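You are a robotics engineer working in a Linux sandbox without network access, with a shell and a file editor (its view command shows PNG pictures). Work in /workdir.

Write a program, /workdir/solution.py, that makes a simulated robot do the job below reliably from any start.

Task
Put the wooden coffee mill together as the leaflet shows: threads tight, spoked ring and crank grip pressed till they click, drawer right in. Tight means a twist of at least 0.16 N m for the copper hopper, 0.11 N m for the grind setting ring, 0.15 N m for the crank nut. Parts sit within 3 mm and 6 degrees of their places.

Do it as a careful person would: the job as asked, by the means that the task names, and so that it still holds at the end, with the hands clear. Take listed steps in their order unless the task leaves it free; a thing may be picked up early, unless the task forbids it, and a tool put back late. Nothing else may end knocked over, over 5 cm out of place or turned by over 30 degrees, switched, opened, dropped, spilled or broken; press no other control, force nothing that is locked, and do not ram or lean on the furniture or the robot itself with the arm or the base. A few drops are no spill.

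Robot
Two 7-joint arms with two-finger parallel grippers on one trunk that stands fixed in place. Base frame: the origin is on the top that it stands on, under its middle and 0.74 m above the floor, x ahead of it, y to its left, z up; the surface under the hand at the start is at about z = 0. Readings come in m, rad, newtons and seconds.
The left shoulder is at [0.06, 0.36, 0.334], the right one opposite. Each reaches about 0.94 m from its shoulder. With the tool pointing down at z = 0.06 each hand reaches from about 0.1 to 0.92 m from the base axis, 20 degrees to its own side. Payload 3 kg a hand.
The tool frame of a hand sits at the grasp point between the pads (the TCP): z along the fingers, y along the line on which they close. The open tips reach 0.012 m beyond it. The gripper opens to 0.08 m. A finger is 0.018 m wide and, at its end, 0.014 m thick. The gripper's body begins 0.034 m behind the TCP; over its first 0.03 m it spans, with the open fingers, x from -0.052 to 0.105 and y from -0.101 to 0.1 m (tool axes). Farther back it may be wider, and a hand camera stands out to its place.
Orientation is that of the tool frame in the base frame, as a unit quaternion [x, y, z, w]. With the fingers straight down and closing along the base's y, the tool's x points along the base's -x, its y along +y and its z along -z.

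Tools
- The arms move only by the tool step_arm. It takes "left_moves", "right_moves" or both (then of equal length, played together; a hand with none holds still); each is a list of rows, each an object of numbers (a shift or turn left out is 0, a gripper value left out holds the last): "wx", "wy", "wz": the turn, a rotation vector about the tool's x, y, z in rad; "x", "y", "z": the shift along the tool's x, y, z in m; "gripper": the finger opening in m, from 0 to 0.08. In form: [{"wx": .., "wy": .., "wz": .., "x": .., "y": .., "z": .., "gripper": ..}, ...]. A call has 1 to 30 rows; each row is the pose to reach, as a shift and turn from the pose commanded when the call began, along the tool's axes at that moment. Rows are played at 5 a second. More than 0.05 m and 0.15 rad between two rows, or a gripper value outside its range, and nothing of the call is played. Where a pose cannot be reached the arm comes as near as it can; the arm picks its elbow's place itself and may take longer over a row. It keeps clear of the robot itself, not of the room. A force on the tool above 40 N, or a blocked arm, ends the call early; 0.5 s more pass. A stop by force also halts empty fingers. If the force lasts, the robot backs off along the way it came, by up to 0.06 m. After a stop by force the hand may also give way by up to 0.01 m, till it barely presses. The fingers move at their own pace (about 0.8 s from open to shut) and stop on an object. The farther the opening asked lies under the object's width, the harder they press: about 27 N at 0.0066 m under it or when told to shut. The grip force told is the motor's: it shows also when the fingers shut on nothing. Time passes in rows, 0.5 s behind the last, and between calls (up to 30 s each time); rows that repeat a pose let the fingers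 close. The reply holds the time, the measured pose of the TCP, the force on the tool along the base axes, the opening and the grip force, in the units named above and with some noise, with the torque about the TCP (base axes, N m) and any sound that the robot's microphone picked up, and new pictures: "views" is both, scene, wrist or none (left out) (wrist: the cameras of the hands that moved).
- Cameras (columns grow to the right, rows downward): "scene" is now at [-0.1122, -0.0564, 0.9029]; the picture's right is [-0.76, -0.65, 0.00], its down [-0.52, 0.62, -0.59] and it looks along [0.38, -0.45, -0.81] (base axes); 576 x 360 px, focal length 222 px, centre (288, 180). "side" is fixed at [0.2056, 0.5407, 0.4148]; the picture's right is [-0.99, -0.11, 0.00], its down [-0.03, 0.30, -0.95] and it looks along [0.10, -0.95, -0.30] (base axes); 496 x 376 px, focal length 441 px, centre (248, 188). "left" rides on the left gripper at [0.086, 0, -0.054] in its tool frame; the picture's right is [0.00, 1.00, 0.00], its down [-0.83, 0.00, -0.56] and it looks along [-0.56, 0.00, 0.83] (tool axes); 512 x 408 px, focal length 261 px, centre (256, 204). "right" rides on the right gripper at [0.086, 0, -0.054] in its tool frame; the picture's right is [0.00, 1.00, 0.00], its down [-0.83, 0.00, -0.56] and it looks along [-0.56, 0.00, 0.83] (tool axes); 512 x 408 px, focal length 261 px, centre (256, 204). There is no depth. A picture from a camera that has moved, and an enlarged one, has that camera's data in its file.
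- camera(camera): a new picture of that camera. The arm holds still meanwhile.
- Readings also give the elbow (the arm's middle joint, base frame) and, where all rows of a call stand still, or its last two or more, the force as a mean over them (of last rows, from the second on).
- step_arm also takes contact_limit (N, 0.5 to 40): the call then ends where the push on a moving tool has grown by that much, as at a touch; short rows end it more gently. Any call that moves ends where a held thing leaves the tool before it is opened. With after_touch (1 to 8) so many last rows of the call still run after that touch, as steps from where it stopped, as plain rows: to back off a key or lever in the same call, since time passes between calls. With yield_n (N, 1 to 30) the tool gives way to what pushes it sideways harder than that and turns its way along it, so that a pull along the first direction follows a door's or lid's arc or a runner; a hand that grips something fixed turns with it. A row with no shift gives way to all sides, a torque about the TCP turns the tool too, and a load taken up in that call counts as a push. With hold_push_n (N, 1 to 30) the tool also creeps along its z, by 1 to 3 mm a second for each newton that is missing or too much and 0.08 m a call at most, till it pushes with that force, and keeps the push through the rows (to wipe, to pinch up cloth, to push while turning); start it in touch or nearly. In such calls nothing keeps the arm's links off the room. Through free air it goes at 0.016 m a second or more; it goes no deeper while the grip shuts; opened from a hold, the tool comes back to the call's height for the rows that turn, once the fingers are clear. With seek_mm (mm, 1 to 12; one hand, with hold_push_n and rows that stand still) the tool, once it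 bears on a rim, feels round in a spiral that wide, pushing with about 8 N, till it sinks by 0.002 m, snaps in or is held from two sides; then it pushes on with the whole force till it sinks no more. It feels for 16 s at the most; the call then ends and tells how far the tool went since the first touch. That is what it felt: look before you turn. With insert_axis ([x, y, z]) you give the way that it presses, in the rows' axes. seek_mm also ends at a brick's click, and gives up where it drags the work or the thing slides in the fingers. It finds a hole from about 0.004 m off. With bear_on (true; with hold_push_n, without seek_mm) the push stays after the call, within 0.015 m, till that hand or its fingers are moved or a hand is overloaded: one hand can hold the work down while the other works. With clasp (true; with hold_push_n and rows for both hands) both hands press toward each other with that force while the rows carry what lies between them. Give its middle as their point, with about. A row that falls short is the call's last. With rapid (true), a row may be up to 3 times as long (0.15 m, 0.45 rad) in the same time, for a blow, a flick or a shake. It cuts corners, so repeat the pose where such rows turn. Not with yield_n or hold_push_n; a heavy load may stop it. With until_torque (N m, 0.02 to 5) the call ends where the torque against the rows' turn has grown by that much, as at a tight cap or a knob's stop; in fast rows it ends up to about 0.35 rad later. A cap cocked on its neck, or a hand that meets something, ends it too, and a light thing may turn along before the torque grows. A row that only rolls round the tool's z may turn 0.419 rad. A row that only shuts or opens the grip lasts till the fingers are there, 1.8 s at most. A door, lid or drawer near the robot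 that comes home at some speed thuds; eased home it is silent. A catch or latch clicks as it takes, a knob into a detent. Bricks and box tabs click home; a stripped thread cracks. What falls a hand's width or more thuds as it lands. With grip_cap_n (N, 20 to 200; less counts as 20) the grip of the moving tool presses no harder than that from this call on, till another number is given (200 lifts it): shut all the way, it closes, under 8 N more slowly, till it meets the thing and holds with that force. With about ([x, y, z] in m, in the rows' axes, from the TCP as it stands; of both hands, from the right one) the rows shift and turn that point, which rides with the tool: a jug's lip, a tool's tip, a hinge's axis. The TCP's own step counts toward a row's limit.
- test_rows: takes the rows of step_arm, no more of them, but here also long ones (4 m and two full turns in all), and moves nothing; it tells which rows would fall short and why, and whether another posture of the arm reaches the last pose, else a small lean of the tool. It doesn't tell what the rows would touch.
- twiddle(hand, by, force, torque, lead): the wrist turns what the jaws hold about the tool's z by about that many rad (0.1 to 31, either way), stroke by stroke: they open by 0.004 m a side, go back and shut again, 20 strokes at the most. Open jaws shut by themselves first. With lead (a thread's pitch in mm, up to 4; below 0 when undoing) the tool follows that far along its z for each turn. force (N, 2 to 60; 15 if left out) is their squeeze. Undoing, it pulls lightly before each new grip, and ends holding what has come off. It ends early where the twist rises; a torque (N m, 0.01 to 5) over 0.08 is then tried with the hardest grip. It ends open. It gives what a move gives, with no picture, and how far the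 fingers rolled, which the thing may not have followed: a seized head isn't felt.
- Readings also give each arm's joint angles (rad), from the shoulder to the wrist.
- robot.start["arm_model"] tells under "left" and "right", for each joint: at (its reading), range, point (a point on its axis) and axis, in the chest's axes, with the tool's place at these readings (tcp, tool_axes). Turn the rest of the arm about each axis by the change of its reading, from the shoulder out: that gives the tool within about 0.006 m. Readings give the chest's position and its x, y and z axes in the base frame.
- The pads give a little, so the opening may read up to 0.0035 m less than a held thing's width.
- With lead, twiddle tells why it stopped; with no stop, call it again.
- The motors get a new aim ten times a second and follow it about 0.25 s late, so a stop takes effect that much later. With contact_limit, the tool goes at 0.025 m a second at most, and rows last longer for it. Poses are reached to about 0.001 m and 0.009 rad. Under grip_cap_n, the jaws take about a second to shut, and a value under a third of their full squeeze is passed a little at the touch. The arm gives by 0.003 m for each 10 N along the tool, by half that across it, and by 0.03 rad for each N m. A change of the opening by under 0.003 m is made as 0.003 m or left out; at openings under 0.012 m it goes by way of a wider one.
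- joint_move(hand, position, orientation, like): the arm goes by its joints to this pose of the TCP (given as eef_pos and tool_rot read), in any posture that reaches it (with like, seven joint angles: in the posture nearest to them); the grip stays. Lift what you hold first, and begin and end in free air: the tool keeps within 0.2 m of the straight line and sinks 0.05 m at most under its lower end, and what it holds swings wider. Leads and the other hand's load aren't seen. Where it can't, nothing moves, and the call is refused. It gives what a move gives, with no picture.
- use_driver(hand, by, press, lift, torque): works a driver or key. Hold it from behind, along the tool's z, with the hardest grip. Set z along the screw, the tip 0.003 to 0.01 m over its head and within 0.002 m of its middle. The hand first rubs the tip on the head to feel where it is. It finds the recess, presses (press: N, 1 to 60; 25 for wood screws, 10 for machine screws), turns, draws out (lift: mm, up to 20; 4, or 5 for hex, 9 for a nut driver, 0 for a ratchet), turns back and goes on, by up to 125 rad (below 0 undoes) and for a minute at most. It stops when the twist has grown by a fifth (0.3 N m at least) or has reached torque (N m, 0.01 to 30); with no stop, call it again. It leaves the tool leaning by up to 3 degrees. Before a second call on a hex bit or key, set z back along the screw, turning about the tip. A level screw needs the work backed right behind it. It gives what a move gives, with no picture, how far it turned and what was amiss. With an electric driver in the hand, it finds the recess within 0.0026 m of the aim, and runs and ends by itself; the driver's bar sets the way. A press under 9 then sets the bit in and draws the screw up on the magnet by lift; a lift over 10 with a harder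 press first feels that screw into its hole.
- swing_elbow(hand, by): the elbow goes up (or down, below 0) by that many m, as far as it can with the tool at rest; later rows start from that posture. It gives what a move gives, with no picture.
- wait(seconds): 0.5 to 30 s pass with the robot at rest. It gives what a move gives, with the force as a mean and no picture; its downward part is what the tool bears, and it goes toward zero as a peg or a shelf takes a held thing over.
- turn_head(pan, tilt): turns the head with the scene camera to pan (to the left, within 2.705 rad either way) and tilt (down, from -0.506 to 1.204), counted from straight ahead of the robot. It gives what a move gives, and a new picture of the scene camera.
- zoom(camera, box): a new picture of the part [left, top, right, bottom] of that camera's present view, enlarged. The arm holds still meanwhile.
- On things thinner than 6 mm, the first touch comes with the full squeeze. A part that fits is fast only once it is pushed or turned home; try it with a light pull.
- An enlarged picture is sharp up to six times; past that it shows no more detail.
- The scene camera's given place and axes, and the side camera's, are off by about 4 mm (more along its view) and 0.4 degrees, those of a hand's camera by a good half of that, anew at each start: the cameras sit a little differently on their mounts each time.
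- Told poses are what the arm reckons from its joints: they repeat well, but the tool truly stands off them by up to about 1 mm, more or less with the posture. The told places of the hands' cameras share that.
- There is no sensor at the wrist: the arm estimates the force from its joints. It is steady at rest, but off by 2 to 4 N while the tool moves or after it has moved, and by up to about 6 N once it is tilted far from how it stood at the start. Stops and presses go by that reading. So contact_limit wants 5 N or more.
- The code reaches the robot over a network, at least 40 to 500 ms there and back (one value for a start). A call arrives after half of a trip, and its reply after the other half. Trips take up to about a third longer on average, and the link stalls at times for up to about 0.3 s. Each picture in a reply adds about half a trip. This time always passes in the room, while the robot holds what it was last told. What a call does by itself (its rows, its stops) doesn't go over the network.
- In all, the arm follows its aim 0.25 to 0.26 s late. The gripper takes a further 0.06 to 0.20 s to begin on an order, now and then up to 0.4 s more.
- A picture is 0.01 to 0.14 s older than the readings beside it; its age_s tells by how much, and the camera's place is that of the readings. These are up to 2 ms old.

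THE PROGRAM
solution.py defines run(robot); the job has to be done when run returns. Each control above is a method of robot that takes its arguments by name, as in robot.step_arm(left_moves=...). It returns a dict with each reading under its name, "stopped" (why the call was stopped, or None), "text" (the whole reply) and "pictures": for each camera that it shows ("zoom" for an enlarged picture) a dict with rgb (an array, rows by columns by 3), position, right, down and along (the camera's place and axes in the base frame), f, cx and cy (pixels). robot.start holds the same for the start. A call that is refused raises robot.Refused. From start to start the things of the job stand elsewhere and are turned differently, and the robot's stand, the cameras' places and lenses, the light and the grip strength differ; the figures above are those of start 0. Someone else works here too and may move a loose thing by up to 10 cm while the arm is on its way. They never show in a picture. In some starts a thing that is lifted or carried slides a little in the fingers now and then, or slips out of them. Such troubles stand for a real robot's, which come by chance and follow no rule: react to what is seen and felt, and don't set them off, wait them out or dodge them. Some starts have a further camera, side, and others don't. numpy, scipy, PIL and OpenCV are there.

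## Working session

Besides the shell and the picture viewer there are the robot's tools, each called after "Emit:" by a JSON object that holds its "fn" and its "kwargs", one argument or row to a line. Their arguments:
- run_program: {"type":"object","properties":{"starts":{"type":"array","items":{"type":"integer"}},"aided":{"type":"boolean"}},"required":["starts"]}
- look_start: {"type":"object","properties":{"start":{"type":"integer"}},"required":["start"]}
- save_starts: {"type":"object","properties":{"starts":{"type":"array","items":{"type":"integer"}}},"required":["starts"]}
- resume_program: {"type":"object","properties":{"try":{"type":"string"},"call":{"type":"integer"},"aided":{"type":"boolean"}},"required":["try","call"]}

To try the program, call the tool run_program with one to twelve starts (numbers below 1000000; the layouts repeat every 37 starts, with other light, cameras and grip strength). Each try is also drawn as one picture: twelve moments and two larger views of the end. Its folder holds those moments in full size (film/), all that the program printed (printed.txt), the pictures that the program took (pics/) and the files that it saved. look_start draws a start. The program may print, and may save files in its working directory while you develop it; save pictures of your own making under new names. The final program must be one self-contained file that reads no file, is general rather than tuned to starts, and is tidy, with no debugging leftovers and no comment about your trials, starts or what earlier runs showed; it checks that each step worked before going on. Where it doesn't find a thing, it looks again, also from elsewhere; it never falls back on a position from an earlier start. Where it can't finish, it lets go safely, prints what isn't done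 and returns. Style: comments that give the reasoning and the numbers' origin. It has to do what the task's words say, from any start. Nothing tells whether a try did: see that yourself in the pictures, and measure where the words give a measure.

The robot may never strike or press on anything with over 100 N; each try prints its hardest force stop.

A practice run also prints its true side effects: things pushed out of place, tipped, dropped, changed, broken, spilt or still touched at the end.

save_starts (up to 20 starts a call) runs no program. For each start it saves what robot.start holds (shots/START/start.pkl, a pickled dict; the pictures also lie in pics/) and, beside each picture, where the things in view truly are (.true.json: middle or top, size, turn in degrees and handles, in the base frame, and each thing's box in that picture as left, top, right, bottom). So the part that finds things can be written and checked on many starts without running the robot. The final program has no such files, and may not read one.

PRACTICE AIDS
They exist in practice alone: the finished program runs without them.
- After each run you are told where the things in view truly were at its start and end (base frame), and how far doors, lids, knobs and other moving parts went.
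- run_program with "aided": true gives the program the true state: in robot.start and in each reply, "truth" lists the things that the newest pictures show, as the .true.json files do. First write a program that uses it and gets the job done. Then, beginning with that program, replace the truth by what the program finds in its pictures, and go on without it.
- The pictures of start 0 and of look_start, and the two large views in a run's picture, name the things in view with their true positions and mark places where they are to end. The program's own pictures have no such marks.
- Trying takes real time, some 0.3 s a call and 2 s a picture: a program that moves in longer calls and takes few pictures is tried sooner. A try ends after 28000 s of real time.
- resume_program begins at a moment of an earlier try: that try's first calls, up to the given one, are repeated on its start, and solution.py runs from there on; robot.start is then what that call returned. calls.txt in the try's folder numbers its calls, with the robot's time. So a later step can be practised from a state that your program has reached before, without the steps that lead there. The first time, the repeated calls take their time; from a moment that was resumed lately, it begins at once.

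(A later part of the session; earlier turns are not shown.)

```bash
cd /workdir; cat dev/src/50_cell.py dev/src/55_planning.py
```

```text
# --------------------------------------------------------------------------------------
# The cell: the robot, its hand cameras, and what is known of the room.
# --------------------------------------------------------------------------------------
# What a finger hides, with y counted from its pad's face: the pad and the knuckle.
FINGER_SCREENS = [Brick((-9, 9), (-0.3, 15), (-6.2, 11.2)), Brick((-11, 11), (7, 28), (-40, -6))]
# Four sharp edges of the black pad on the open finger at +y and at -y, measured in enlarged pictures.
PAD_EDGES = np.array([[(8.5, 50.1, -3), (8.5, 50.1, 8.6)], [(8.5, 43.8, 10.04), (8.5, 48.8, 10.04)],
                      [(6, 48.7, -5.7), (-7, 48.7, -5.7)], [(-8.5, 42.8, -5.7), (-8.5, 47.8, -5.7)]])
PADS = [Model("pad", [Wire(PAD_EDGES * (1, side, 1))], round_=False) for side in (1, -1)]
# A hand camera is off by a good half of 4 mm (more along its view) and 0.4 degrees.
CAMERA_SPREAD = [2.5 * MM, 2.5 * MM, 5 * MM] + [0.25 * DEG] * 3
ARM_ERROR = 0.3 * MM        # how far the tool's told height is off, as measured by touch
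GOOD_FIT = 0.55             # share of an outline that has to lie on edges; right fits give 0.7 up


def told_camera(shot):
    u, _, v = np.linalg.svd(np.c_[shot["right"], shot["down"], shot["along"]])
    return pose(shot["position"], u @ v)


class Cell:
    def __init__(self, robot):
        self.robot, self.reply = robot, robot.start
        self.arms = self.left, self.right = Arm(self, "left"), Arm(self, "right")
        self.things = {model: Thing(model) for model in (
            MILL, HOLDER, DRAWER, BURR, SHAFT, HOPPER, SPOKED, BUSH, SETTING, SPACER, CRANK, NUT, GRIP)}
        self.mill = self.things[MILL]
        self.fitted = {self.mill: np.eye(4)}      # what is on the mill, with its pose there
        self.lens = {arm: robot.start["pictures"][arm.side] for arm in self.arms}
        self.mount = {arm: inverse(arm.tool) @ told_camera(self.lens[arm]) for arm in self.arms}
        self.head_error = np.zeros(3)
        self.fixtures = []
        self.tape = self.wall = self.front = None     # y of the tape and the side wall, x of the front wall
        self.settled = True       # whether the last readings were taken at rest
        self.open_catches = 0     # how many were put on or heard to spring open, and have not clicked since

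    def call(self, name, **arguments):
        reply = getattr(self.robot, name)(**arguments)
        if "left_eef_pos" in reply:
            self.reply, self.settled = reply, name == "wait"
        heard = " ".join(re.findall(r"heard: (.*)", reply["text"]))
        for sound in re.findall("pop|snap|click", heard):
            self.open_catches = max(self.open_catches + (1 if sound == "pop" else -1), 0)
        return reply

    @property
    def floor(self):
        """The height that a travelling hand keeps: over the hopper, and over whatever is not found yet."""
        return max([0.06] + [thing.model.height + 0.01 for thing in self.things.values() if thing.frame is None])

    def standing(self, without=()):
        """The things whose place is known and which are in no hand."""
        return [thing for thing in self.things.values() if thing.frame is not None
                and thing not in without and all(thing is not arm.load for arm in self.arms)]

    def loose(self):
        """The parts that may be put elsewhere; the shaft stands only in its holder."""
        return [thing for thing in self.standing(self.fitted)
                if thing.model is not HOLDER and (thing.model is not SHAFT or thing.lies)]

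    def blocks(self):
        return Blocks([box_block(np.eye(4), (-1, 2), (-2, 2), (-1, 0))] + self.fixtures
                      + [block for thing in self.standing() for block in thing.blocks])

    @contextlib.contextmanager
    def avoiding(self, blocks):
        """Counts further blocks as fixtures for a while."""
        fixtures, self.fixtures = self.fixtures, self.fixtures + blocks
        try:
            yield
        finally:
            self.fixtures = fixtures

    def gaps(self, balls, things):
        """Room between balls (x, y, z, radius) and each of these things, and the fixtures (None)."""
        owned = [(None, block) for block in self.fixtures] + [(t, block) for t in things for block in t.blocks]
        apart = (Blocks([block for _, block in owned]).distances(balls[:, :3]) - balls[:, 3:]).min(0)
        gaps = {}
        for (owner, _), gap in zip(owned, apart):
            gaps[owner] = min(gap, gaps.get(owner, np.inf))
        return gaps

    def set_mill(self, frame):
        for thing, on_mill in self.fitted.items():
            thing.frame = frame @ on_mill

    def assembly(self):
        return joined("mill", [(thing.model, on_mill) for thing, on_mill in self.fitted.items()])

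    # ---- hand cameras ----
    def look(self, arm, point, size):
        """An enlarged picture from a hand camera that spans size round a point.

        The camera's told place does not keep to the hand as that rolls, so it is reckoned from the tool's."""
        if not self.settled:
            self.call("wait", seconds=0.5)
        tool = arm.tool
        whole = Picture(self.lens[arm], tool @ self.mount[arm])
        half = whole.size / 2 * np.clip(size / whole.pixel_size(point) / whole.size[1], 1 / 6, 1)
        middle = np.clip(whole.project(point), half, whole.size - half)
        box = np.r_[middle - half, middle + half].round().astype(int).tolist()
        shot = self.call("zoom", camera=arm.side, box=box)["pictures"]["zoom"]
        fingers = [(solid, tool @ upright(0, 0, 0, side) @ pose((0, arm.width / 2, 0)))
                   for solid in FINGER_SCREENS for side in (0, np.pi)]
        return Picture(shot, whole.camera, fingers, tool)

    def screen(self, picture, subjects, arm):
        """Lets the other things hide what lies behind them in a picture."""
        others = [(thing.model, thing.frame) for thing in self.standing(subjects)]
        if arm.load is not None and arm.load not in subjects:
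            others.append((arm.load.model, picture.tool @ arm.in_hand))
        picture.screens = picture.fingers + [
            (solid, frame) for model, frame in others for solid in model.solids
            if picture.shows(picture.project(carry(frame, model.skin))).any()]

    def calibrate(self, arm):
        """Finds how the camera truly sits on the hand, from the pads of the open fingers.

        That makes it exact where it counts: at the fingers and just beyond them."""
        arm.fingers(OPEN)
        sightings, seen = [], []
        for pad in PADS:
            picture = self.look(arm, carry(arm.tool, pad.middle), 0.042)
            picture.screens = []
            sightings.append((picture, pad))
            seen.append(best_shift(picture, pad, picture.tool, picture.camera[:3, :2].T, 10 * MM, 0.5 * MM)[0])

        def place(numbers):
            back = inverse(nudged(np.eye(4), np.eye(4), numbers))
            return [picture.camera @ back @ inverse(picture.camera) @ picture.tool for picture, _ in sightings]

        def misses(scaled):
            pixels = [picture.project(carry(frame, pad.skin[::9])) - picture.project(carry(found, pad.skin[::9]))
                      for (picture, pad), frame, found in zip(sightings, place(scaled * CAMERA_SPREAD), seen)]
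            return np.r_[np.vstack(pixels).ravel() / 3, scaled]

        # The first guess comes from the two pads singly, the last from all their edges together.
        guess = least_squares(misses, np.zeros(6)).x * CAMERA_SPREAD
        numbers, share = adjust(sightings, place, CAMERA_SPREAD, (1.5 * MM, 0.8 * MM, 0.4 * MM), guess)
        if share < GOOD_FIT:
            raise Trouble(f"the {arm.side} camera does not show the fingers as it should")
        self.mount[arm] = self.mount[arm] @ nudged(np.eye(4), np.eye(4), numbers)

    def search(self, picture, model, frame, reach, yaw_reach):
        """Finds a part that stands up to reach off on the table, and is turned by up to yaw_reach."""
        middle = carry(frame, model.middle)
        step = np.clip(reach / 12, 0.8 * MM, 2.5 * MM)
        turns = int(yaw_reach * model.size / 2 / (1.5 * step))
        yaws = np.arange(-turns, turns + 1) * yaw_reach / max(turns, 1)
        frame = best_turn(picture, model, frame, middle, yaws, reach, step)[0]
        # The two edges of a thin wall can trap the fit one edge too near or too far.
        ahead = 3 * MM * unit(picture.camera[:3, 2] * (1, 1, 0))
        starts = [shifted(frame, k * ahead) for k in ((0, 1, -1) if model is DRAWER else (0,))]
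        return best_fit(fit(picture, model, start, pose(carry(start, model.middle)),
                            [3 * MM, 3 * MM, ARM_ERROR, 0, 0, min(yaw_reach, 0.1)], max(1.5 * step, 1.5 * MM))
                        for start in starts)


# --------------------------------------------------------------------------------------
# Planning: which arm takes a part, by which hold, and what has to be moved first.
# Costs are on the scale of Arm.strain, where an easy posture costs about 1.
# --------------------------------------------------------------------------------------
PAD = np.array([(x, 0, z) for x in np.linspace(-8.4, 8.4, 7) for z in np.linspace(-5.6, 12, 11)]) * MM
YAWS = np.arange(0, 360, 20) * DEG
HAND_GAP = 2.5 * MM         # least room between the hand and a thing beside it
LOAD_GAP = 6 * MM           # the same for a load, of which only points on the skin are checked
LIFT = 0.08                 # from this height above its grasp the camera has a part in the middle
CLEARING_COST = 2.5         # for each part that has to be put aside first
STAGING_COST = 2.5          # for setting the part itself down and taking it anew
FAILURE_COST = 1.5          # for each time that a hold has gone wrong


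class Hold:
    """One way to grasp a part: the tool's pose in the part's frame, and the width there."""

    def __init__(self, tool, width, cost):
        self.tool, self.width, self.cost = tool, width, cost
        self.opening = min(width + 14 * MM, OPEN)
        self.least = max(width - 4.5 * MM, 0.5 * MM)      # the pads give by up to 3.5 mm
        self.lean = tilt_of(tool @ np.diag([1, -1, -1, 1]))
        # Whether it can both take a lying part and stand it on the table.
        clears_table = (carry(tool, HAND_BALLS[:, :3])[:, 2] > HAND_BALLS[:, 3]).all()
        self.rights = 30 * DEG < self.lean < 60 * DEG and clears_table


def holds(width, band, pitches, at=(0, 0), yaws=(0,), cost=0.0):
    """Holds whose pads reach down to the foot of a band of heights (mm) and bear on it at a place.

    The pitches (degrees) come in the order of preference."""
    found = []
    for yaw, (rank, pitch) in itertools.product(yaws, enumerate(pitches)):
        rot = hand_rot(yaw * DEG, pitch * DEG)
        pad = PAD @ rot.T
        height = band[0] * MM - pad[:, 2].min()
        bearing = pad[pad[:, 2] + height <= band[1] * MM].mean(0)
        place = np.r_[np.array(at) * MM - bearing[:2], height]
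        found.append(Hold(pose(place, rot), width * MM, cost + 0.3 * rank))
    return found


# Up to 55 degrees a hold can put a part on the mill; the steeper ones are for lying parts.
LEANS = (0, 20, -20, 35, -35, 45, -45, 55, -55, 10, -10, 68, -68, 79, -79, 90, -90)

# The band of each hold is what stays free once the part is on the mill. Over the shaft,
# whose tip would meet the palm, the planner finds that only the leaning holds will do.
HOLDS = {
    MILL: holds(51.2, (71.5, 80), (0,), yaws=range(0, 360, 30)),
    # Across both walls or on one; the more the fingers lean, the farther back they clear the front.
    DRAWER: [hold for side in (1, -1) for rank, pitch in enumerate((15, 30, 0)) for hold in
             holds(74, (12, 34), [side * pitch], (0, pitch / 4 - 20), [-90 * side], 0.3 * rank)
             + holds(3.7, (17, 34), [side * pitch], (35.15, pitch / 4 - 14), [-90 * side], 1.5 + 0.3 * rank)
             + holds(3.7, (17, 34), [side * pitch], (-35.15, pitch / 4 - 14), [-90 * side], 1.5 + 0.3 * rank)]
    + [hold for side in (1, -1) for hold in
       holds(74, (12, 34), side * np.array([-15, -30]), (0, 10), [-90 * side], 2.0)
       + holds(3.7, (17, 34), (0, 20, -20), (0, 54.65), [90 + 90 * side], 2.0)],
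    BURR: holds(42, (11, 19), LEANS),
    SHAFT: holds(8, (84, 103), LEANS),
    HOPPER: holds(59.2, (32, 54), (40, 35, 45, 0, 20, -20, -45, 55, 88, -88)),
    SPOKED: holds(23.2, (12.5, 20), (35, 45, 0, 20, -20, -45)),
    BUSH: holds(20, (17, 23), LEANS),
    SETTING: holds(39.8, (9, 20), LEANS),
    SPACER: holds(20, (1.5, 9), LEANS),
    # With its arm towards the camera the crank hides the shaft.
    CRANK: holds(18, (1.5, 10), (0, 20, -20)) + holds(18, (1.5, 10), (0, 20, -20), yaws=(180,), cost=2.0),
    NUT: holds(24.4, (4.5, 14), LEANS),
    # The ball sits where the pads' grooves cross, 3 mm beyond the TCP.
    GRIP: [Hold(pose((0, 0, 0.0235), hand_rot(0, pitch * DEG)) @ pose((0, 0, -0.003)), 0.0288, 0.3 * rank)
           for rank, pitch in enumerate(LEANS)],
}


# Holds that only serve to put a part elsewhere: a lying part by its ends (a tube by the top of
# its wall), the crank by its pin or its arm (the last of these when it lies on its flank), the
# drawer by the far ends of its walls.
SPARE_HOLDS = {model: [Hold(pose((up * MM, 0, model.height / 2), turn(1, -np.pi / 2) @ turn(2, side)),
                            model.height, 2.0) for side in (np.pi / 2, -np.pi / 2)]
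               for model, up in {BURR: 19, HOPPER: 28, BUSH: 3, SETTING: 10, SPACER: 3, NUT: 3, GRIP: 3}.items()}
SPARE_HOLDS[CRANK] = (holds(7, (11, 23), (0, 20), (72, 0), range(0, 360, 30), 2.0)
                      + holds(13.4, (1.5, 8.7), (0, 25, -25, 50), (40, 0), (0, 180), 2.0)
                      + holds(7, (11, 23), (59,), (72, 0), (90, 270), 2.3)
                      + [Hold(pose((CRANK_LENGTH / 2, 0, 0.005), turn(0, side) @ turn(2, spin)), 7.5 * MM, 2.0)
                         for side in (np.pi / 2, -np.pi / 2) for spin in (0, np.pi)])
SPARE_HOLDS[DRAWER] = [hold for side in (1, -1) for hold in
                       holds(3.7, (17, 34), (0, 25, -25, 50), (35.15 * side, 25), (90, -90), 2.0)
                       + holds(3.7, (17, 34), (45, -45), (0, 54.65), (90 + 90 * side,), 2.6)]
# In a tight place the hand may come askew; the fingers turn the part their way as they shut.
SKEWS = np.array([0, 6, -6, 13, -13, 21, -21, 30, -30]) * DEG


def all_holds(model):
    return HOLDS[model] + SPARE_HOLDS.get(model, [])


def way_down(tool, rise):
    return [shifted(tool, rise * UP), tool]


def cheapest(options):
    return min(filter(None, options), key=lambda option: option.cost, default=None)


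class Planner:
    def __init__(self, cell):
        self.cell = cell

    def best_way(self, arm, ways, opening, thing=None, in_hand=None, may_clear=False, other_joints=REST):
        """The cheapest of several ways (lists of tool poses), or None.

        thing is what the hand is after, and in_hand its pose if it is carried. With may_clear,
        loose parts in the way only add to the cost and are named."""
        cell = self.cell
        others = cell.standing([thing])
        movable = cell.loose() if may_clear else []
        rated = []
        for way in ways:
            tools = along(way, 0.015, 0.2)
            balls = swept(tools, arm.hand_balls(opening, loaded=False))
            if (balls[:, 2] < balls[:, 3] - 0.5 * MM).any():
                continue
            gaps = cell.gaps(balls, others)
            if in_hand is not None:
                skin = np.c_[thing.model.skin, np.full(len(thing.model.skin), LOAD_GAP - HAND_GAP)]
                load = swept(np.array(tools) @ in_hand, skin)
                for other, gap in cell.gaps(load, [t for t in others if t not in cell.fitted]).items():
                    gaps[other] = min(gap, gaps[other])
                balls = np.vstack([balls, load])
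            in_way = [other for other in gaps if gaps[other] < HAND_GAP]
            if all(other in movable for other in in_way):
                tightest = min(gap for other, gap in gaps.items() if other not in in_way)
                rated.append(SimpleNamespace(cost=CLEARING_COST * len(in_way) + 100 * max(0.012 - tightest, 0),
                                             arm=arm, tools=way, opening=opening, skew=0, in_way=in_way, room=balls))
        best, blocks = None, cell.blocks()
        for option in sorted(rated, key=lambda option: option.cost):
            if best and best.cost < option.cost + 1.4:
                break
            posture = arm.best_posture(option.tools, opening, blocks, other_joints)
            if posture:
                option.cost, option.posture = option.cost + posture[0], posture[1]
                best = cheapest([best, option])
        return best

    def best_grasp(self, arm, thing, frame, hold, may_clear, skew=None):
        """The best way to a part at a pose.

        With a skew, for tight places, the fingers open less and may come aslant and a little off the middle."""
        # The pads have to be at one height; a lying round part is counted round from its top.
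        lies = tilt_of(frame) > 0.5
        first = np.arctan2(frame[2, 1], frame[2, 0]) if lies else 0
        tools = [frame @ upright(0, 0, 0, spin) @ hold.tool for spin in (first + YAWS if thing.model.round else [0])]
        tools = [tool for tool in tools if tool[2, 2] < -0.5 and abs(tool[2, 1]) < 0.25]
        # On a thin lying part the fingers' outer corners stop just short of the table.
        lifts = [1.4 * MM - carry(tool, PAD)[:, 2].min() + abs(tool[2, 1]) * (hold.opening / 2 + FINGER_THICKNESS)
                 for tool in tools]
        tools = [shifted(tool, max(lift, 0) * UP) for tool, lift in zip(tools, lifts) if lift < 7 * MM]
        opening, ways = hold.opening, [way_down(tool, LIFT) for tool in tools]
        if skew is not None:
            across = 0 if thing.model.round and not lies else abs(skew)
            opening = min(hold.width / np.cos(across) + 0.018 * np.tan(across) + 9 * MM, OPEN)
            tools = [shifted(tool, aside * MM * np.cross(tool[:3, 1], UP)) for tool in tools for aside in (0, 4, -4)]
            tools = [swung(tool, tool[:3, 3], skew * UP) for tool in tools]
            ways = ([way_down(tool, LIFT) for tool in tools]
                    + [[tool @ pose((0, 0, -LIFT)), tool] for tool in tools if tool[2, 2] > -0.98])
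        grasp = self.best_way(arm, ways, opening, thing, may_clear=may_clear)
        if grasp:
            tool, grasp.skew = grasp.tools[-1], skew or 0
            grasp.hold, grasp.in_hand = hold, inverse(swung(tool, tool[:3, 3], -grasp.skew * UP)) @ frame
            grasp.cost += hold.cost + FAILURE_COST * thing.failures.count((arm, hold))
        return grasp

    def plan(self, thing, options, work, arms, may_clear=True):
        """Chooses the arm and hold with which a part is taken and its work is done.

        work(grasp) gives the ways that do the work with the tool at that pose on the part.
        Gives the best grasp that suits the work (or None) and the best use for each arm and hold."""
        best, uses = None, []
        for hold, arm in itertools.product(sorted(options, key=lambda h: h.cost), arms[::-1]):
            if best and best.cost < hold.cost + 2.6:
                break
            use = self.best_way(arm, work(hold.tool), hold.opening, thing, inverse(hold.tool), may_clear)
            if use:
                use.hold = hold
                uses.append(use)
                grasp = self.best_grasp(arm, thing, thing.frame, hold, may_clear)
                if grasp:
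                    grasp.cost, grasp.use = grasp.cost + use.cost, use
                    best = cheapest([best, grasp])
        return best, sorted(uses, key=lambda use: use.cost + use.hold.cost)

    def spots(self, thing, keep_clear):
        """Places on the job's side of the tape where a part can be put, the best first."""
        cell, model = self.cell, thing.model
        grid = np.array([(x, y, 0.01) for x in np.arange(0.12, 0.58, 0.015)
                         for y in np.arange(cell.wall + 0.08, cell.tape, 0.015)])
        reach = model.size / 2 if thing.lies else norm((model.skin - model.middle)[:, :2]).max()
        beside = Blocks(cell.fixtures + [block for other in cell.standing([thing]) for block in other.blocks])
        # Not under the crank either, which a hand would brush.
        room = np.minimum(beside.distance(grid), beside.distance(grid + 0.155 * UP) + 0.01) - reach
        for balls in keep_clear:
            low = balls[balls[:, 2] - balls[:, 3] < model.height + 0.01]
            if len(low):
                room = np.minimum(room, cKDTree(low[:, :2]).query(grid[:, :2])[0] - reach - low[:, 3].mean())
        # An arm works best some 0.42 m from its shoulder; 45 mm round a part let the fingers in.
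        awkward = np.min([abs(norm((grid - arm.shoulder)[:, :2]) - 0.42) for arm in cell.arms], 0)
        merit = np.minimum(room, 0.045) - 0.15 * awkward - 0.03 * norm(grid - cell.mill.middle)
        chosen = []
        for k in np.argsort(-merit):
            if room[k] > 0.012 and all(norm(grid[k] - other) > 0.04 for other in chosen):
                chosen.append(grid[k])
        return [upright(*place[:2]) for place in chosen]

    def plan_move(self, thing, keep_clear, suits, may_clear):
        """A grasp and a use that set a part down at a free spot that suits, or None."""
        for skew in [None, *SKEWS]:
            grasps = [self.best_grasp(arm, thing, thing.frame, hold, may_clear, skew)
                      for hold in all_holds(thing.model) for arm in self.cell.arms]
            grasps = sorted(filter(None, grasps), key=lambda grasp: grasp.cost)
            # A lying part is stood up if that can be done, else it is laid down again.
            for rot in [np.eye(3)] * (thing.model is not SHAFT) + [thing.frame[:3, :3]] * bool(thing.lies):
                grasp = self.plan_rest(thing, thing.model.resting(rot), grasps, keep_clear, suits)
                if grasp:
                    return grasp
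        return None

    def plan_rest(self, thing, rest, grasps, keep_clear, suits):
        """The first of these grasps with which a part can be set down in a resting pose, with its use."""
        able = [grasp for grasp in grasps if (rest @ inverse(grasp.in_hand))[2, 2] < -0.5]
        able = [grasp for grasp in able if len(grasp.in_way) == len(able[0].in_way)][:5]
        for spot in self.spots(thing, keep_clear)[:25] if able else []:
            frames = [spot @ upright(0, 0, 0, yaw) @ rest for yaw in YAWS[::2]]
            if thing.model.round and rest[2, 2] == 1:
                frames = frames if suits(frames[0]) else []
            else:
                frames = [frame for frame in frames if suits(frame)]
            for grasp in able if frames else []:
                grasp.work = lambda tool: [way_down(frame @ tool, LIFT) for frame in frames]
                grasp.use = self.best_way(grasp.arm, grasp.work(inverse(grasp.in_hand)), grasp.hold.opening,
                                          thing, grasp.in_hand)
                if grasp.use and grasp.use.cost < 4:
                    return grasp
        return None
```

```bash
cd /workdir; cat dev/src/60_handling.py
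```

```text
# --------------------------------------------------------------------------------------
# Taking parts and setting them down.
# --------------------------------------------------------------------------------------
TOUCH = 7.0                 # N; the force reading is off by up to 4 N on the move


class Hands(Planner):
    # ---- moving ----
    def go(self, way):
        """Brings an arm to the beginning of a way, with the other arm parked."""
        way.arm.other.park()
        if way.arm.load is None and abs(way.arm.width - way.opening) > 3 * MM:
            way.arm.fingers(way.opening)
        way.arm.travel(way.posture)
        way.arm.way_in = way.tools[:2]

    def feel(self, arm, goal, slow=0.0, limit=TOUCH):
        """Goes straight to a pose, ending at a touch; gives how far it stayed short.

        A stop comes a quarter of a second late, so the last stretch is done in short rows.
        The force reading can stop the hand in free air, so a stop counts only if the next
        try gets no farther."""
        short = np.inf
        for _ in range(5):
            far, start, tools = norm((goal - arm.command)[:3, 3]), arm.command, []
            if far > slow + 2 * MM and short == np.inf:
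                start = pose(goal[:3, 3] + (start - goal)[:3, 3] * slow / far, goal[:3, :3])
                tools = between(arm.command, start, 0.01, 0.05)
            tools += between(start, goal, 0.8 * MM, 0.05)
            stopped = any(arm.play(tools[k:k + MAX_ROWS], contact_limit=limit)["stopped"]
                          for k in range(0, len(tools), MAX_ROWS))
            before, short = short, norm((goal - arm.tool)[:3, 3])
            if not stopped or before - short < 0.7 * MM:
                break
        return short

    # ---- looking ----
    def face(self, point, distance, arms, headings=YAWS):
        """Takes a hand camera to where it looks down at a point along one of the headings.

        Gives the arm, or None if none gets there."""
        options = []
        for arm in arms:
            ahead = carry(self.cell.mount[arm], (0, 0, distance))
            ways = [[pose(point, hand_rot(heading, pitch * DEG)) @ pose(-ahead)]
                    for heading in headings for pitch in (0, 15)]
            options.append(self.best_way(arm, ways, OPEN))
        for way in sorted(filter(None, options), key=lambda option: option.cost):
            with contextlib.suppress(NoWay):
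                self.go(way)
                return way.arm
        return None

    def locate(self, thing, arm, reach=0.015):
        """Places a part anew from where the hand is."""
        cell = self.cell
        turns = 40 * DEG if thing.lies else 0 if thing.model.round else 12 * DEG
        for _ in range(3):      # a fit at the rim of the search may have caught the wrong edges
            picture = cell.look(arm, thing.middle, thing.model.size + 2 * reach)
            cell.screen(picture, [thing], arm)
            frame, share = cell.search(picture, thing.model, thing.frame, reach, turns)
            if share < GOOD_FIT:
                break
            frame[2, 3], before = thing.frame[2, 3], thing.middle
            thing.frame = frame
            if norm(thing.middle - before) < 0.7 * reach:
                return
        for lost in [thing] + [cell.things[HOLDER]] * (thing.model is SHAFT and not thing.lies):
            lost.lose(lost.middle)
        raise Trouble(f"the {thing} is not where it was")

    def see_load(self, arm):
        """Looks how the part truly sits in the fingers; it may have slid on the pads or swung between them."""
        cell, model = self.cell, arm.load.model
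        picture = cell.look(arm, carry(arm.tool @ arm.in_hand, model.middle), model.size + 0.016)
        tool = picture.tool
        frame = tool @ arm.in_hand
        askew = 3 * DEG if model is GRIP else 0.7 * DEG       # flat pads do not set a ball straight
        spread = np.array([0.6 * MM, 0.3 * MM, 0.8 * MM, askew, 2 * DEG, askew])
        seen, share = fit(picture, model, frame, tool, spread, 1.5 * MM)
        expected, needed = len(picture.outline(model, frame)[0]), share + 0.08
        if expected < FEW_POINTS:
            return
        # One picture says little about the distance, so only what weight can do is tried: a slide
        # straight down or up, and a swing between the pads. It has to fit clearly better.
        slide = max(carry(frame, model.skin)[:, 2].max() - tool[2, 3], 0) / 2      # half of what is left to slide
        tries = [best_shift(picture, model, swung(shifted(frame, -slide * UP), tool[:3, 3], swing * tool[:3, 1]),
                            [UP], slide + 8 * MM, 0.5 * MM) for swing in np.arange(-24, 25, 3) * DEG]
        for start, _ in sorted(tries, key=lambda found: -found[1])[:3]:
            other, other_share = fit(picture, model, start, tool, 1.5 * spread, 1.2 * MM)
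            other_share *= min(len(picture.outline(model, other)[0]) / expected, 1)
            if other_share > needed:
                seen, share, needed = other, other_share, other_share
        if share < GOOD_FIT:
            raise Trouble(f"the {arm.load} does not sit in the fingers as it was taken")
        arm.in_hand = inverse(tool) @ seen

    def see_mill(self, arm):
        """Places the mill anew as this arm's camera sees it; each arm's told place is off by up to 1 mm."""
        cell, model = self.cell, self.cell.assembly()
        frame = upright(*cell.mill.frame[:2, 3], 0, yaw_of(cell.mill.frame))
        picture = cell.look(arm, carry(frame, model.middle), 0.19)
        cell.screen(picture, cell.fitted, arm)
        seen, share = cell.search(picture, model, frame, 0.02, 6 * DEG)
        if share < 0.75:        # it turns along as the hopper gets tight
            seen, share = best_fit([(seen, share), cell.search(picture, model, frame, 0.03, 35 * DEG)])
        if share < GOOD_FIT:
            raise Trouble("the mill is not where it was")
        cell.set_mill(seen)
        return picture

    def inspect(self, arms, headings=YAWS):
        """Looks at the mill from where a camera has all of it in view; gives the arm.

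        Other headings and the other arm serve where these do not reach."""
        cell = self.cell
        top = max(thing.frame[2, 3] + thing.model.height for thing in cell.fitted)
        for view in ((0.21, arms, headings), (0.21, arms, YAWS), (0.21, cell.arms, YAWS), (0.27, cell.arms, YAWS)):
            arm = self.face(carry(cell.mill.frame, (0, 0, top - 0.03)), *view)
            if arm:
                self.see_mill(arm)
                return arm
        raise Trouble("no camera gets a view of the mill")

    # ---- taking and leaving ----
    def close_on(self, thing, arm, hold, tool):
        """Comes down to a part and shuts the fingers on it."""
        opening = arm.width
        arm.line(arm.short_of(tool, 0.045))
        if self.feel(arm, tool) > 3 * MM:       # a finger that lands on the part stays 6 mm short or more
            thing.failures.append((arm, hold))
            raise Trouble(f"the hand met something on its way to the {thing}")
        arm.fingers(0)
        if not hold.least < arm.width < hold.width + 2 * MM:
            arm.fingers(opening)
            if thing in self.cell.loose():
                thing.lose(thing.middle)
            raise Trouble(f"the fingers did not close on the {thing}")
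        arm.load, arm.in_hand, arm.hold = thing, inverse(arm.tool) @ thing.frame, hold
        # The fingers push the part to their middle.
        arm.in_hand[1, 3] = inverse(hold.tool)[1, 3]

    def take(self, thing, grasp):
        arm = grasp.arm
        try:
            self.go(grasp)
        except NoWay:
            thing.failures.append((arm, grasp.hold))
            raise
        self.locate(thing, arm)
        pinch = carry(thing.frame, inverse(grasp.in_hand)[:3, 3])
        frame = swung(thing.frame, pinch, grasp.skew * UP)
        tool = frame @ inverse(grasp.in_hand)
        room = swept(along([arm.command, tool], 0.015, 0.1), arm.hand_balls(grasp.opening))
        if min(self.cell.gaps(room, self.cell.standing([thing])).values()) < -MM:
            raise Trouble(f"the {thing} stands too near to something for the hand as it is")
        arm.grasp, thing.frame = grasp, frame
        self.close_on(thing, arm, grasp.hold, tool)

    def bring(self, arm, work):
        """Lifts the load and carries it to the beginning of the best way that does the work."""
        arm.line(arm.short_of(arm.command, LIFT), 0.015)
        way = self.best_way(arm, work(inverse(arm.in_hand)), arm.hold.opening, arm.load, arm.in_hand)
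        if way is None:
            raise Trouble(f"no way to bring the {arm.load}")
        self.go(way)
        return way

    def let_go(self, arm):
        arm.load.frame, arm.load = arm.tool @ arm.in_hand, None
        arm.fingers(arm.hold.opening)

    def set_down(self, way):
        """Lowers the load along a way till it rests on the table, and leaves it there."""
        arm, thing = way.arm, way.arm.load
        spot = way.tools[-1] @ arm.in_hand
        with contextlib.suppress(Trouble):      # it is looked at again once it is down
            self.see_load(arm)
        tool = spot @ inverse(arm.in_hand)
        arm.line(shifted(tool, 0.025 * UP))
        self.feel(arm, shifted(tool, -1 * MM * UP), 0.008)
        self.let_go(arm)
        thing.frame = spot
        arm.rise(LIFT)
        self.locate(thing, arm)

    def put_back(self, arm):
        """Returns the load to where it came from; how it then stands has to be seen anew."""
        thing = arm.load
        arm.back_off()
        self.go(arm.grasp)
        down = arm.putting((0, 0, 0), thing.frame[:3, 3])
        arm.line(arm.short_of(down, 0.05))
        self.feel(arm, down, 0.02)
        self.let_go(arm)
        thing.lose(thing.middle)

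    def move(self, thing, keep_clear, suits=lambda frame: True, depth=2):
        """Puts a part elsewhere on the table; tells whether there was a way."""
        grasp = self.plan_move(thing, keep_clear, suits, depth > 0)
        if grasp and grasp.in_way:
            return (self.move(grasp.in_way[0], keep_clear + [grasp.room, grasp.use.room], depth=depth - 1)
                    and self.move(thing, keep_clear, suits, depth))
        if grasp:
            self.take(thing, grasp)
            self.set_down(self.bring(grasp.arm, grasp.work))
        return grasp is not None

    def prepare(self, thing, options, work, arms):
        """Moves parts about till a hand can take this one and do its work; gives that grasp."""
        for _ in range(10):
            grasp, uses = self.plan(thing, options, work, arms)
            if not uses:
                break

            def suits(frame):
                pairs = [(use.arm, use.hold) for use in uses[:2]]
                if tilt_of(frame) > 0.5:
                    # Laid down again, it has to point so that a leaning hand can stand it up.
                    pairs = [(arm, hold) for arm in self.cell.arms for hold in all_holds(thing.model)
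                             if grasp is None and hold.rights]
                trials = (self.best_grasp(arm, thing, frame, hold, False) for arm, hold in pairs)
                return any(trial and trial.cost - trial.hold.cost < 3.5 for trial in trials)

            # Where no good hold for the work is to be had as the part stands, it is set down anew.
            if grasp is None or grasp.use.cost > uses[0].cost + STAGING_COST:
                if thing in self.cell.loose() and self.move(thing, [uses[0].room], suits):
                    continue
            if grasp is None:
                break
            in_way = grasp.in_way + grasp.use.in_way
            if not in_way:
                return grasp
            if not self.move(in_way[0], [grasp.room, grasp.use.room]):
                break
        raise Trouble(f"no hand can take the {thing} to its place")
```

```bash
cd /workdir; sed -n 1,330p dev/src/70_job.py
```

```text
# --------------------------------------------------------------------------------------
# The job, in the leaflet's order. Places are given on the mill.
# --------------------------------------------------------------------------------------
SEATS = {model: pose(np.array(place) * MM) for model, place in {
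    DRAWER: (0, -20, 10), BURR: (0, 0, 70), SHAFT: (0, 0, 58), HOPPER: (0, 0, 70), SPOKED: (0, 0, 120),
    BUSH: (0, 0, 124.8), SETTING: (0, 0, 132), SPACER: (0, 0, 152), CRANK: (0, 0, 161),
    NUT: (0, 0, 171), GRIP: (72, 0, 171)}.items()}
# How far over its seat a part first meets something that guides it, and how far over it the
# part then comes to rest, on the start of its thread or on its catch (mm).
ENTRY = {BURR: 10, SHAFT: 12, HOPPER: 10, SPOKED: 5, BUSH: 47, SETTING: 8, SPACER: 20, CRANK: 22, NUT: 12, GRIP: 13}
RESTS = {HOPPER: 4.5, SPOKED: 1.6, SETTING: 4.5, NUT: 5.5, GRIP: 2}
PITCH = {HOPPER: 1.5 * MM, SETTING: 1.5 * MM, NUT: 0.8 * MM}
SEATED = 2 * MM      # the task allows 3; a picture tells a gap to about 1
STROKE, LAST_TURN = 2.0, 0.25        # rad
# Offsets (mm) for the tries after each look: along the camera's view, which is less sure, and across it.
PECKS = [[(0, 0), (0, 0)], [(0, 0), (0.9, 0), (-0.9, 0)], [(0, 0), (0, 0.8), (0, -0.8), (1.7, 0), (-1.7, 0)],
         [(0, 0), (0.9, 0.8), (-0.9, -0.8), (0.9, -0.8), (-0.9, 0.8)], [(0, 0), (2.5, 0), (-2.5, 0)],
         [(0, 0), (0, 1.6), (0, -1.6)]]
ATTEMPTS = 7
DROOP = swung(np.eye(4), np.array([0.009, 0, 0]), (0, 7 * DEG, 0))    # the crank, till its nut is tight


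class Job(Finder):
    def on_mill(self, x, y, z):
        return carry(self.cell.mill.frame, np.array([x, y, z]) * MM)

    def foot(self, arm):
        """Where the load's origin is on the mill."""
        return (inverse(self.cell.mill.frame) @ arm.tool @ arm.in_hand)[:3, 3]

    def note_fitted(self, thing, on_mill):
        self.cell.fitted[thing] = on_mill
        self.cell.set_mill(self.cell.mill.frame)

    def see_gap(self, thing, arm, axis, reach):
        """Looks how far a part on the mill still is from its seat, along an axis of the mill."""
        cell, model = self.cell, thing.model
        seated = pose(np.where(axis, SEATS[model][:3, 3], cell.fitted[thing][:3, 3]), cell.fitted[thing][:3, :3])
        frame, direction = cell.mill.frame @ seated, cell.mill.frame[:3, :3] @ axis
        picture = cell.look(arm, carry(frame, model.middle), model.size + 0.02)
        cell.screen(picture, [thing], arm)
        halfway = shifted(frame, 0.4 * reach * direction)
        start, _ = best_shift(picture, model, halfway, [direction], 0.6 * reach, 0.4 * MM)
        seen, share = fit(picture, model, start, cell.mill.frame, np.r_[np.where(axis, MM, 0.3 * MM), 0, 0, 0], MM)
        if share < GOOD_FIT:
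            raise Trouble(f"the {thing} is not seen in its place")
        gap = (seen - frame)[:3, 3] @ direction
        self.note_fitted(thing, shifted(seated, gap * np.array(axis) * (gap > SEATED)))
        return gap

    # ---- drawer ----
    def drawer_ways(self, grasp, mill=None):
        """Down in front of the opening, in till the fingers are near the mill, and up again."""
        mill = self.cell.mill.frame if mill is None else mill
        return [[mill @ pose(np.array(place) * MM) @ grasp
                 for place in ((0, -116, 90), (0, -116, 11.5), (0, -62, 11.5), (0, -62, 90))]]

    def mill_way(self, end):
        """The best way to slide the mill to a pose by its collar, or None."""
        mill, options = self.cell.mill, []
        for arm, hold in itertools.product(self.cell.arms, HOLDS[MILL]):
            ways = [way_down(mill.frame @ hold.tool, LIFT) + way_down(end @ hold.tool, LIFT)[::-1]]
            way = self.best_way(arm, ways, hold.opening, mill, inverse(hold.tool), True)
            if way:
                way.hold, way.in_hand = hold, inverse(hold.tool)
                options.append(way)
        return cheapest(options)

    def slide_mill(self, way):
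        self.take(self.cell.mill, way)
        way.arm.line(way.tools[2], 0.005)
        self.let_go(way.arm)
        way.arm.rise(LIFT)
        self.see_mill(way.arm)

    def turn_mill(self):
        """Slides the mill round where it opens towards something that stays."""
        cell, mill, drawer = self.cell, self.cell.mill, self.cell.things[DRAWER]
        for _ in range(10):
            start = mill.frame

            def lane(frame):
                mill.frame = frame
                found = cheapest(self.best_way(arm, self.drawer_ways(hold.tool), hold.opening, drawer,
                                               inverse(hold.tool), True)
                                 for arm in cell.arms for hold in HOLDS[DRAWER] if hold.cost < 0.5)
                mill.frame = start
                return found

            if lane(start):
                return
            for yaw, shift in itertools.product(np.array([25, -25, 45, -45, 65, -65, 90, -90]) * DEG,
                                                np.array([(0, 0, 0), (-20, 0, 0), (0, 20, 0), (0, -20, 0)]) * MM):
                end = shifted(start @ upright(0, 0, 0, yaw), shift)
                use = lane(end)
                way = use and self.mill_way(end)
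                if way:
                    break
            else:
                break
            if way.in_way:
                self.move(way.in_way[0], [way.room, use.room])
            else:
                self.slide_mill(way)
        raise Trouble("there is no room in front of the mill for the drawer")

    def see_front(self, arms):
        return self.inspect(arms, yaw_of(self.cell.mill.frame) + np.array([90, 65, 115, 40, 140]) * DEG)

    def start_drawer(self, drawer):
        """Slides the drawer in as far as the fingers can go with it."""
        self.turn_mill()
        grasp = self.prepare(drawer, HOLDS[DRAWER], self.drawer_ways, self.cell.arms)
        arm, back = grasp.arm, (0, DRAWER.high[1], 0)
        self.see_front([arm])       # now, since the drawer in the hand hides the mill
        self.take(drawer, grasp)
        self.bring(arm, self.drawer_ways)
        self.see_load(arm)
        arm.line(self.drawer_ways(inverse(arm.in_hand))[0][1], 0.015)
        arm.line(arm.putting(back, self.on_mill(0, -57, 11.5)))
        if self.feel(arm, arm.putting(back, self.on_mill(0, -5.5, 11.5))) > 5 * MM:
            arm.line(arm.putting(back, self.on_mill(0, -60, 11.5)), 0.01)
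            raise Trouble("the drawer caught on its way in")
        self.let_go(arm)
        self.note_fitted(drawer, pose((0, -0.062, 0.010)))
        arm.rise(LIFT)

    def push_drawer(self, drawer):
        """Pushes the knob with shut fingers. The mill slides at 7 N, so this cannot force anything."""
        cell = self.cell

        def ways():
            # The pads' side is 9 mm from the TCP. At 38 mm the tips are level with the knob's middle.
            out = cell.fitted[drawer][1, 3] + DRAWER.low[1] - 0.02
            home = SEATS[DRAWER][1, 3] + DRAWER.low[1] - 0.009
            return [[cell.mill.frame @ pose(place, hand_rot(side * np.pi / 2, -side * pitch * DEG))
                     for place in ((0, out, 0.11), (0, out, 0.038), (0, home + 2 * MM, 0.038))]
                    for side in (1, -1) for pitch in (0, 10, 20)]

        way = cheapest(self.best_way(arm, ways(), 0, drawer) for arm in cell.arms)
        if way:
            self.inspect([way.arm])
            way = cheapest(self.best_way(arm, ways(), 0, drawer) for arm in cell.arms)
        if way is None:
            raise Trouble("no hand reaches the drawer's knob")
        arm = way.arm
        self.go(way)
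        self.feel(arm, way.tools[1])
        self.feel(arm, way.tools[2], 0.012)
        arm.line(way.tools[1], 0.02)
        arm.back_off()
        self.note_fitted(drawer, SEATS[DRAWER])
        if self.see_gap(drawer, self.see_front(cell.arms), (0, -1, 0), 0.045) > SEATED:
            raise Trouble("the drawer is not right in")

    # ---- parts that go on from above ----
    def make_room(self):
        """Takes parts out of tight places beside the mill while that is still low.

        It grows, and it may turn as the hopper gets tight; 74 mm is half of its body's diagonal."""
        cell = self.cell

        def free(thing):
            grown = [round_block(cell.mill.frame, 0.074, (0, 0.07)), round_block(cell.mill.frame, 0.03, (0, 0.19))]
            with cell.avoiding(grown):
                return any(self.best_grasp(arm, thing, thing.frame, hold, True)
                           for hold in all_holds(thing.model) for arm in cell.arms)

        for thing in [thing for thing in cell.loose() if norm(thing.middle - cell.mill.middle) < 0.2]:
            if not free(thing) and not self.move(thing, []):
                self.make_way_for(thing)
                if not free(thing):
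                    self.move(thing, [])

    def make_way_for(self, thing):
        """Draws the mill 30 mm away from a part that no hand gets at."""
        mill = self.cell.mill
        away = 0.03 * unit((mill.middle - thing.middle) * (1, 1, 0))
        for _ in range(4):
            way = cheapest(self.mill_way(shifted(mill.frame, turn(2, yaw * DEG) @ away)) for yaw in (0, 30, -30))
            if way and not way.in_way:
                return self.slide_mill(way)
            if not way or not self.move(way.in_way[0], [way.room]):
                return

    def seats(self, model):
        """The poses on the mill that a part may take."""
        if model is CRANK:
            # Any side of the square will do for now that leaves the left free for the stopping hand.
            seats = [upright(0, 0, 0, self.square + k * np.pi / 2) @ SEATS[CRANK] for k in range(4)]
            return [seat for seat in seats if (self.cell.mill.frame @ seat)[1, 0] < 0.3]
        seat = SEATS[model]
        if model is GRIP:
            seat = upright(0, 0, 0, yaw_of(self.cell.fitted[self.cell.things[CRANK]])) @ seat
        return [seat @ upright(0, 0, 0, spin) for spin in YAWS]

    def rise_for(self, model):
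        """From how far above its seat a part comes down: from over all that is on the mill.

        The shaft has 20 mm more, by which it can slide down between the pads."""
        top = max(other.frame[2, 3] + other.model.height for other in self.cell.fitted)
        return top + (0.032 if model is SHAFT else 0.012) - SEATS[model][2, 3]

    def work_on(self, model, rise):
        """The ways down to a part's seat; the hopper needs room for a stroke there, too."""
        twist = STROKE if model is HOPPER else 0

        def work(grasp):
            places = [self.cell.mill.frame @ seat for seat in self.seats(model)]
            return [way_down(place @ grasp, rise) + [place @ upright(0, 0, 0, -twist) @ grasp] for place in places]
        return work

    @staticmethod
    def holds_on(model):
        """twiddle needs the tool along the thread, and only the pads' grooves keep burr and grip upright."""
        return [hold for hold in HOLDS[model] if hold.lean < (1 if model in (BURR, SETTING, NUT, GRIP) else 56) * DEG]

    def arms_for(self, model):
        """Only the left hand has room to lie level at the crank, so the right one turns the nut."""
        return [self.cell.right] if model is NUT else self.cell.arms

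    def see_guide(self, arm, seat):
        """Corrects a seat by a look at the shaft's tip or the crank's pin, which takes the load."""
        cell, model = self.cell, arm.load.model
        if SEATS[model][2, 3] < SEATS[BUSH][2, 3]:
            return seat
        guide, tip = (CRANK, (CRANK_LENGTH, 0, 0.015)) if model is GRIP else (SHAFT, (0, 0, 0.113))
        guide = cell.things[guide]
        picture = cell.look(arm, carry(guide.frame, tip), 0.035)
        cell.screen(picture, [guide], arm)
        start, _ = best_shift(picture, guide.model, guide.frame, np.eye(3)[:2], 3 * MM, 0.3 * MM)
        frame, share = fit(picture, guide.model, guide.frame, np.eye(4), [MM, MM, 0, 0, 0, 0], 0.6 * MM, start)
        if share < GOOD_FIT:
            if model is GRIP:       # the crank turns at the lightest touch
                raise Trouble("the crank's pin is not where it was")
            return seat
        seat = shifted(seat, (frame - guide.frame)[:3, 3])
        if model is CRANK:      # a try that fails may turn the shaft
            square = pose(frame[:3, 3], seat[:3, :3])
            square, _ = best_turn(picture, SQUARE, square, frame[:3, 3], np.arange(-24, 25, 3) * DEG, MM, 0.2 * MM)
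            seat = pose(seat[:3, 3], square[:3, :3])
        return seat

    def lower_on(self, thing):
        """Fetches a part and lowers it till it rests; the hand still holds it then."""
        cell, model = self.cell, thing.model
        rise = self.rise_for(model)
        work = self.work_on(model, rise)
        grasp = self.prepare(thing, self.holds_on(model), work, self.arms_for(model))
        self.take(thing, grasp)
        arm = grasp.arm
        way = self.bring(arm, work)
        planned = inverse(cell.mill.frame) @ way.tools[1] @ arm.in_hand
        rest, taken = SEATS[model][2, 3] + RESTS.get(model, 0) * MM, arm.in_hand
        for offsets in PECKS:
            self.see_load(arm)
            # Heights are known better from the grasp than from the picture, unless the part has slid.
            if abs((arm.tool @ (arm.in_hand - taken))[2, 3]) > 1.5 * MM:
                taken = arm.in_hand
            self.see_mill(arm)
            seat = self.see_guide(arm, cell.mill.frame @ planned)
            on_mill = pose(planned[:3, 3], cell.mill.frame[:3, :3].T @ seat[:3, :3])
            above = shifted(seat @ inverse(arm.in_hand), rise * UP)
            if tilt_of(inverse(above) @ way.tools[0]) > 4 * DEG and not self.best_way(
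                    arm, [way_down(seat @ inverse(arm.in_hand), rise)], arm.hold.opening, thing, arm.in_hand):
                raise Trouble(f"the {thing} has swung round in the fingers")
            arm.line(shifted(above, -5 * MM * UP))
            sideways, stuck = unit(arm.tool[:3, 1] * (1, 1, 0)), None
            # If it lands on a rim, it is lifted a little and tried a millimetre or two aside.
            for forward, aside in np.array(offsets) * MM:
                offset = forward * np.cross(sideways, UP) + aside * sideways
                if stuck and SEATS[BUSH][2, 3] < rest and stuck < rest + (ENTRY[model] - 2) * MM:
                    # It is on the shaft by now, where 5 N from the side lever the spoked ring out.
                    offset = unit(offset) * 0.6 * MM
                # The grip is let go just over its catch: a touch on the crank's end levers the ring out, too.
                aim = np.r_[seat[:2, 3], rest + (1.3 if model is GRIP else -4.5) * MM] + offset
                if stuck:
                    arm.line(arm.putting((0, 0, 0), np.r_[aim[:2], stuck + 2.5 * MM]))
                slow = 0.1 if stuck else (ENTRY[model] + 4) * MM + rest - aim[2]
                if self.feel(arm, arm.putting((0, 0, 0), aim), slow) < 0.8 * MM and model is not GRIP:
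                    raise Trouble(f"the {thing} met nothing where its seat should be")
                stuck = (arm.tool @ arm.in_hand)[2, 3]
                if (arm.tool @ taken)[2, 3] < rest + (2 if model in (SPOKED, SETTING) else 3) * MM:
                    self.note_fitted(thing, on_mill @ DROOP if model is CRANK else on_mill)
                    cell.open_catches += model in (SPOKED, GRIP)
                    return arm
            arm.line(above, 0.01)
        thing.failures.append((arm, arm.hold))
        raise Trouble(f"the {thing} does not go down to its place")

    def leave(self, arm):
        self.let_go(arm)
        self.cell.set_mill(self.cell.mill.frame)
        arm.rise(0.07, 0.02)

    def take_on_mill(self, thing, twist):
        """Takes hold of a part that is on the mill already, with room to screw it on by an angle."""
        cell, model = self.cell, thing.model

        def ways(hold):
            tools = [thing.frame @ upright(0, 0, 0, spin) @ hold.tool for spin in YAWS]
            return [way_down(tool, 0.06) + [swung(tool, thing.middle, -twist * UP)] for tool in tools]

        for hold in self.holds_on(model):
            way = cheapest(self.best_way(arm, ways(hold), hold.opening, thing) for arm in self.arms_for(model))
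            if way:
                arm, on_mill = way.arm, inverse(cell.mill.frame) @ way.tools[1]
                self.go(way)
                self.see_mill(arm)
                self.close_on(thing, arm, hold, cell.mill.frame @ on_mill)
                return arm
        raise Trouble(f"no hand reaches the {thing} on the mill")

    # ---- threads and catches ----
    def screw_by_strokes(self, arm):
        """Screws the hopper down with the leaning hand, which twiddle cannot do.

        The torque reading drifts as the arm moves, so a stop counts only if the next try
        ends at once, too."""
        axis, first = self.on_mill(0, 0, 100), arm.command

        def at(angle, before):
            sunk = min(PITCH[HOPPER] * (before + angle) / (2 * np.pi), RESTS[HOPPER] * MM)
            return shifted(swung(first, axis, -angle * UP), -sunk * UP)

        for done in np.arange(0, 5 * 2 * np.pi, STROKE):
            # The controller lets the elbow creep from stroke to stroke.
            way, good = arm.follow(arm.joints, [at(a, done) for a in np.linspace(0, STROKE, 41)])
```

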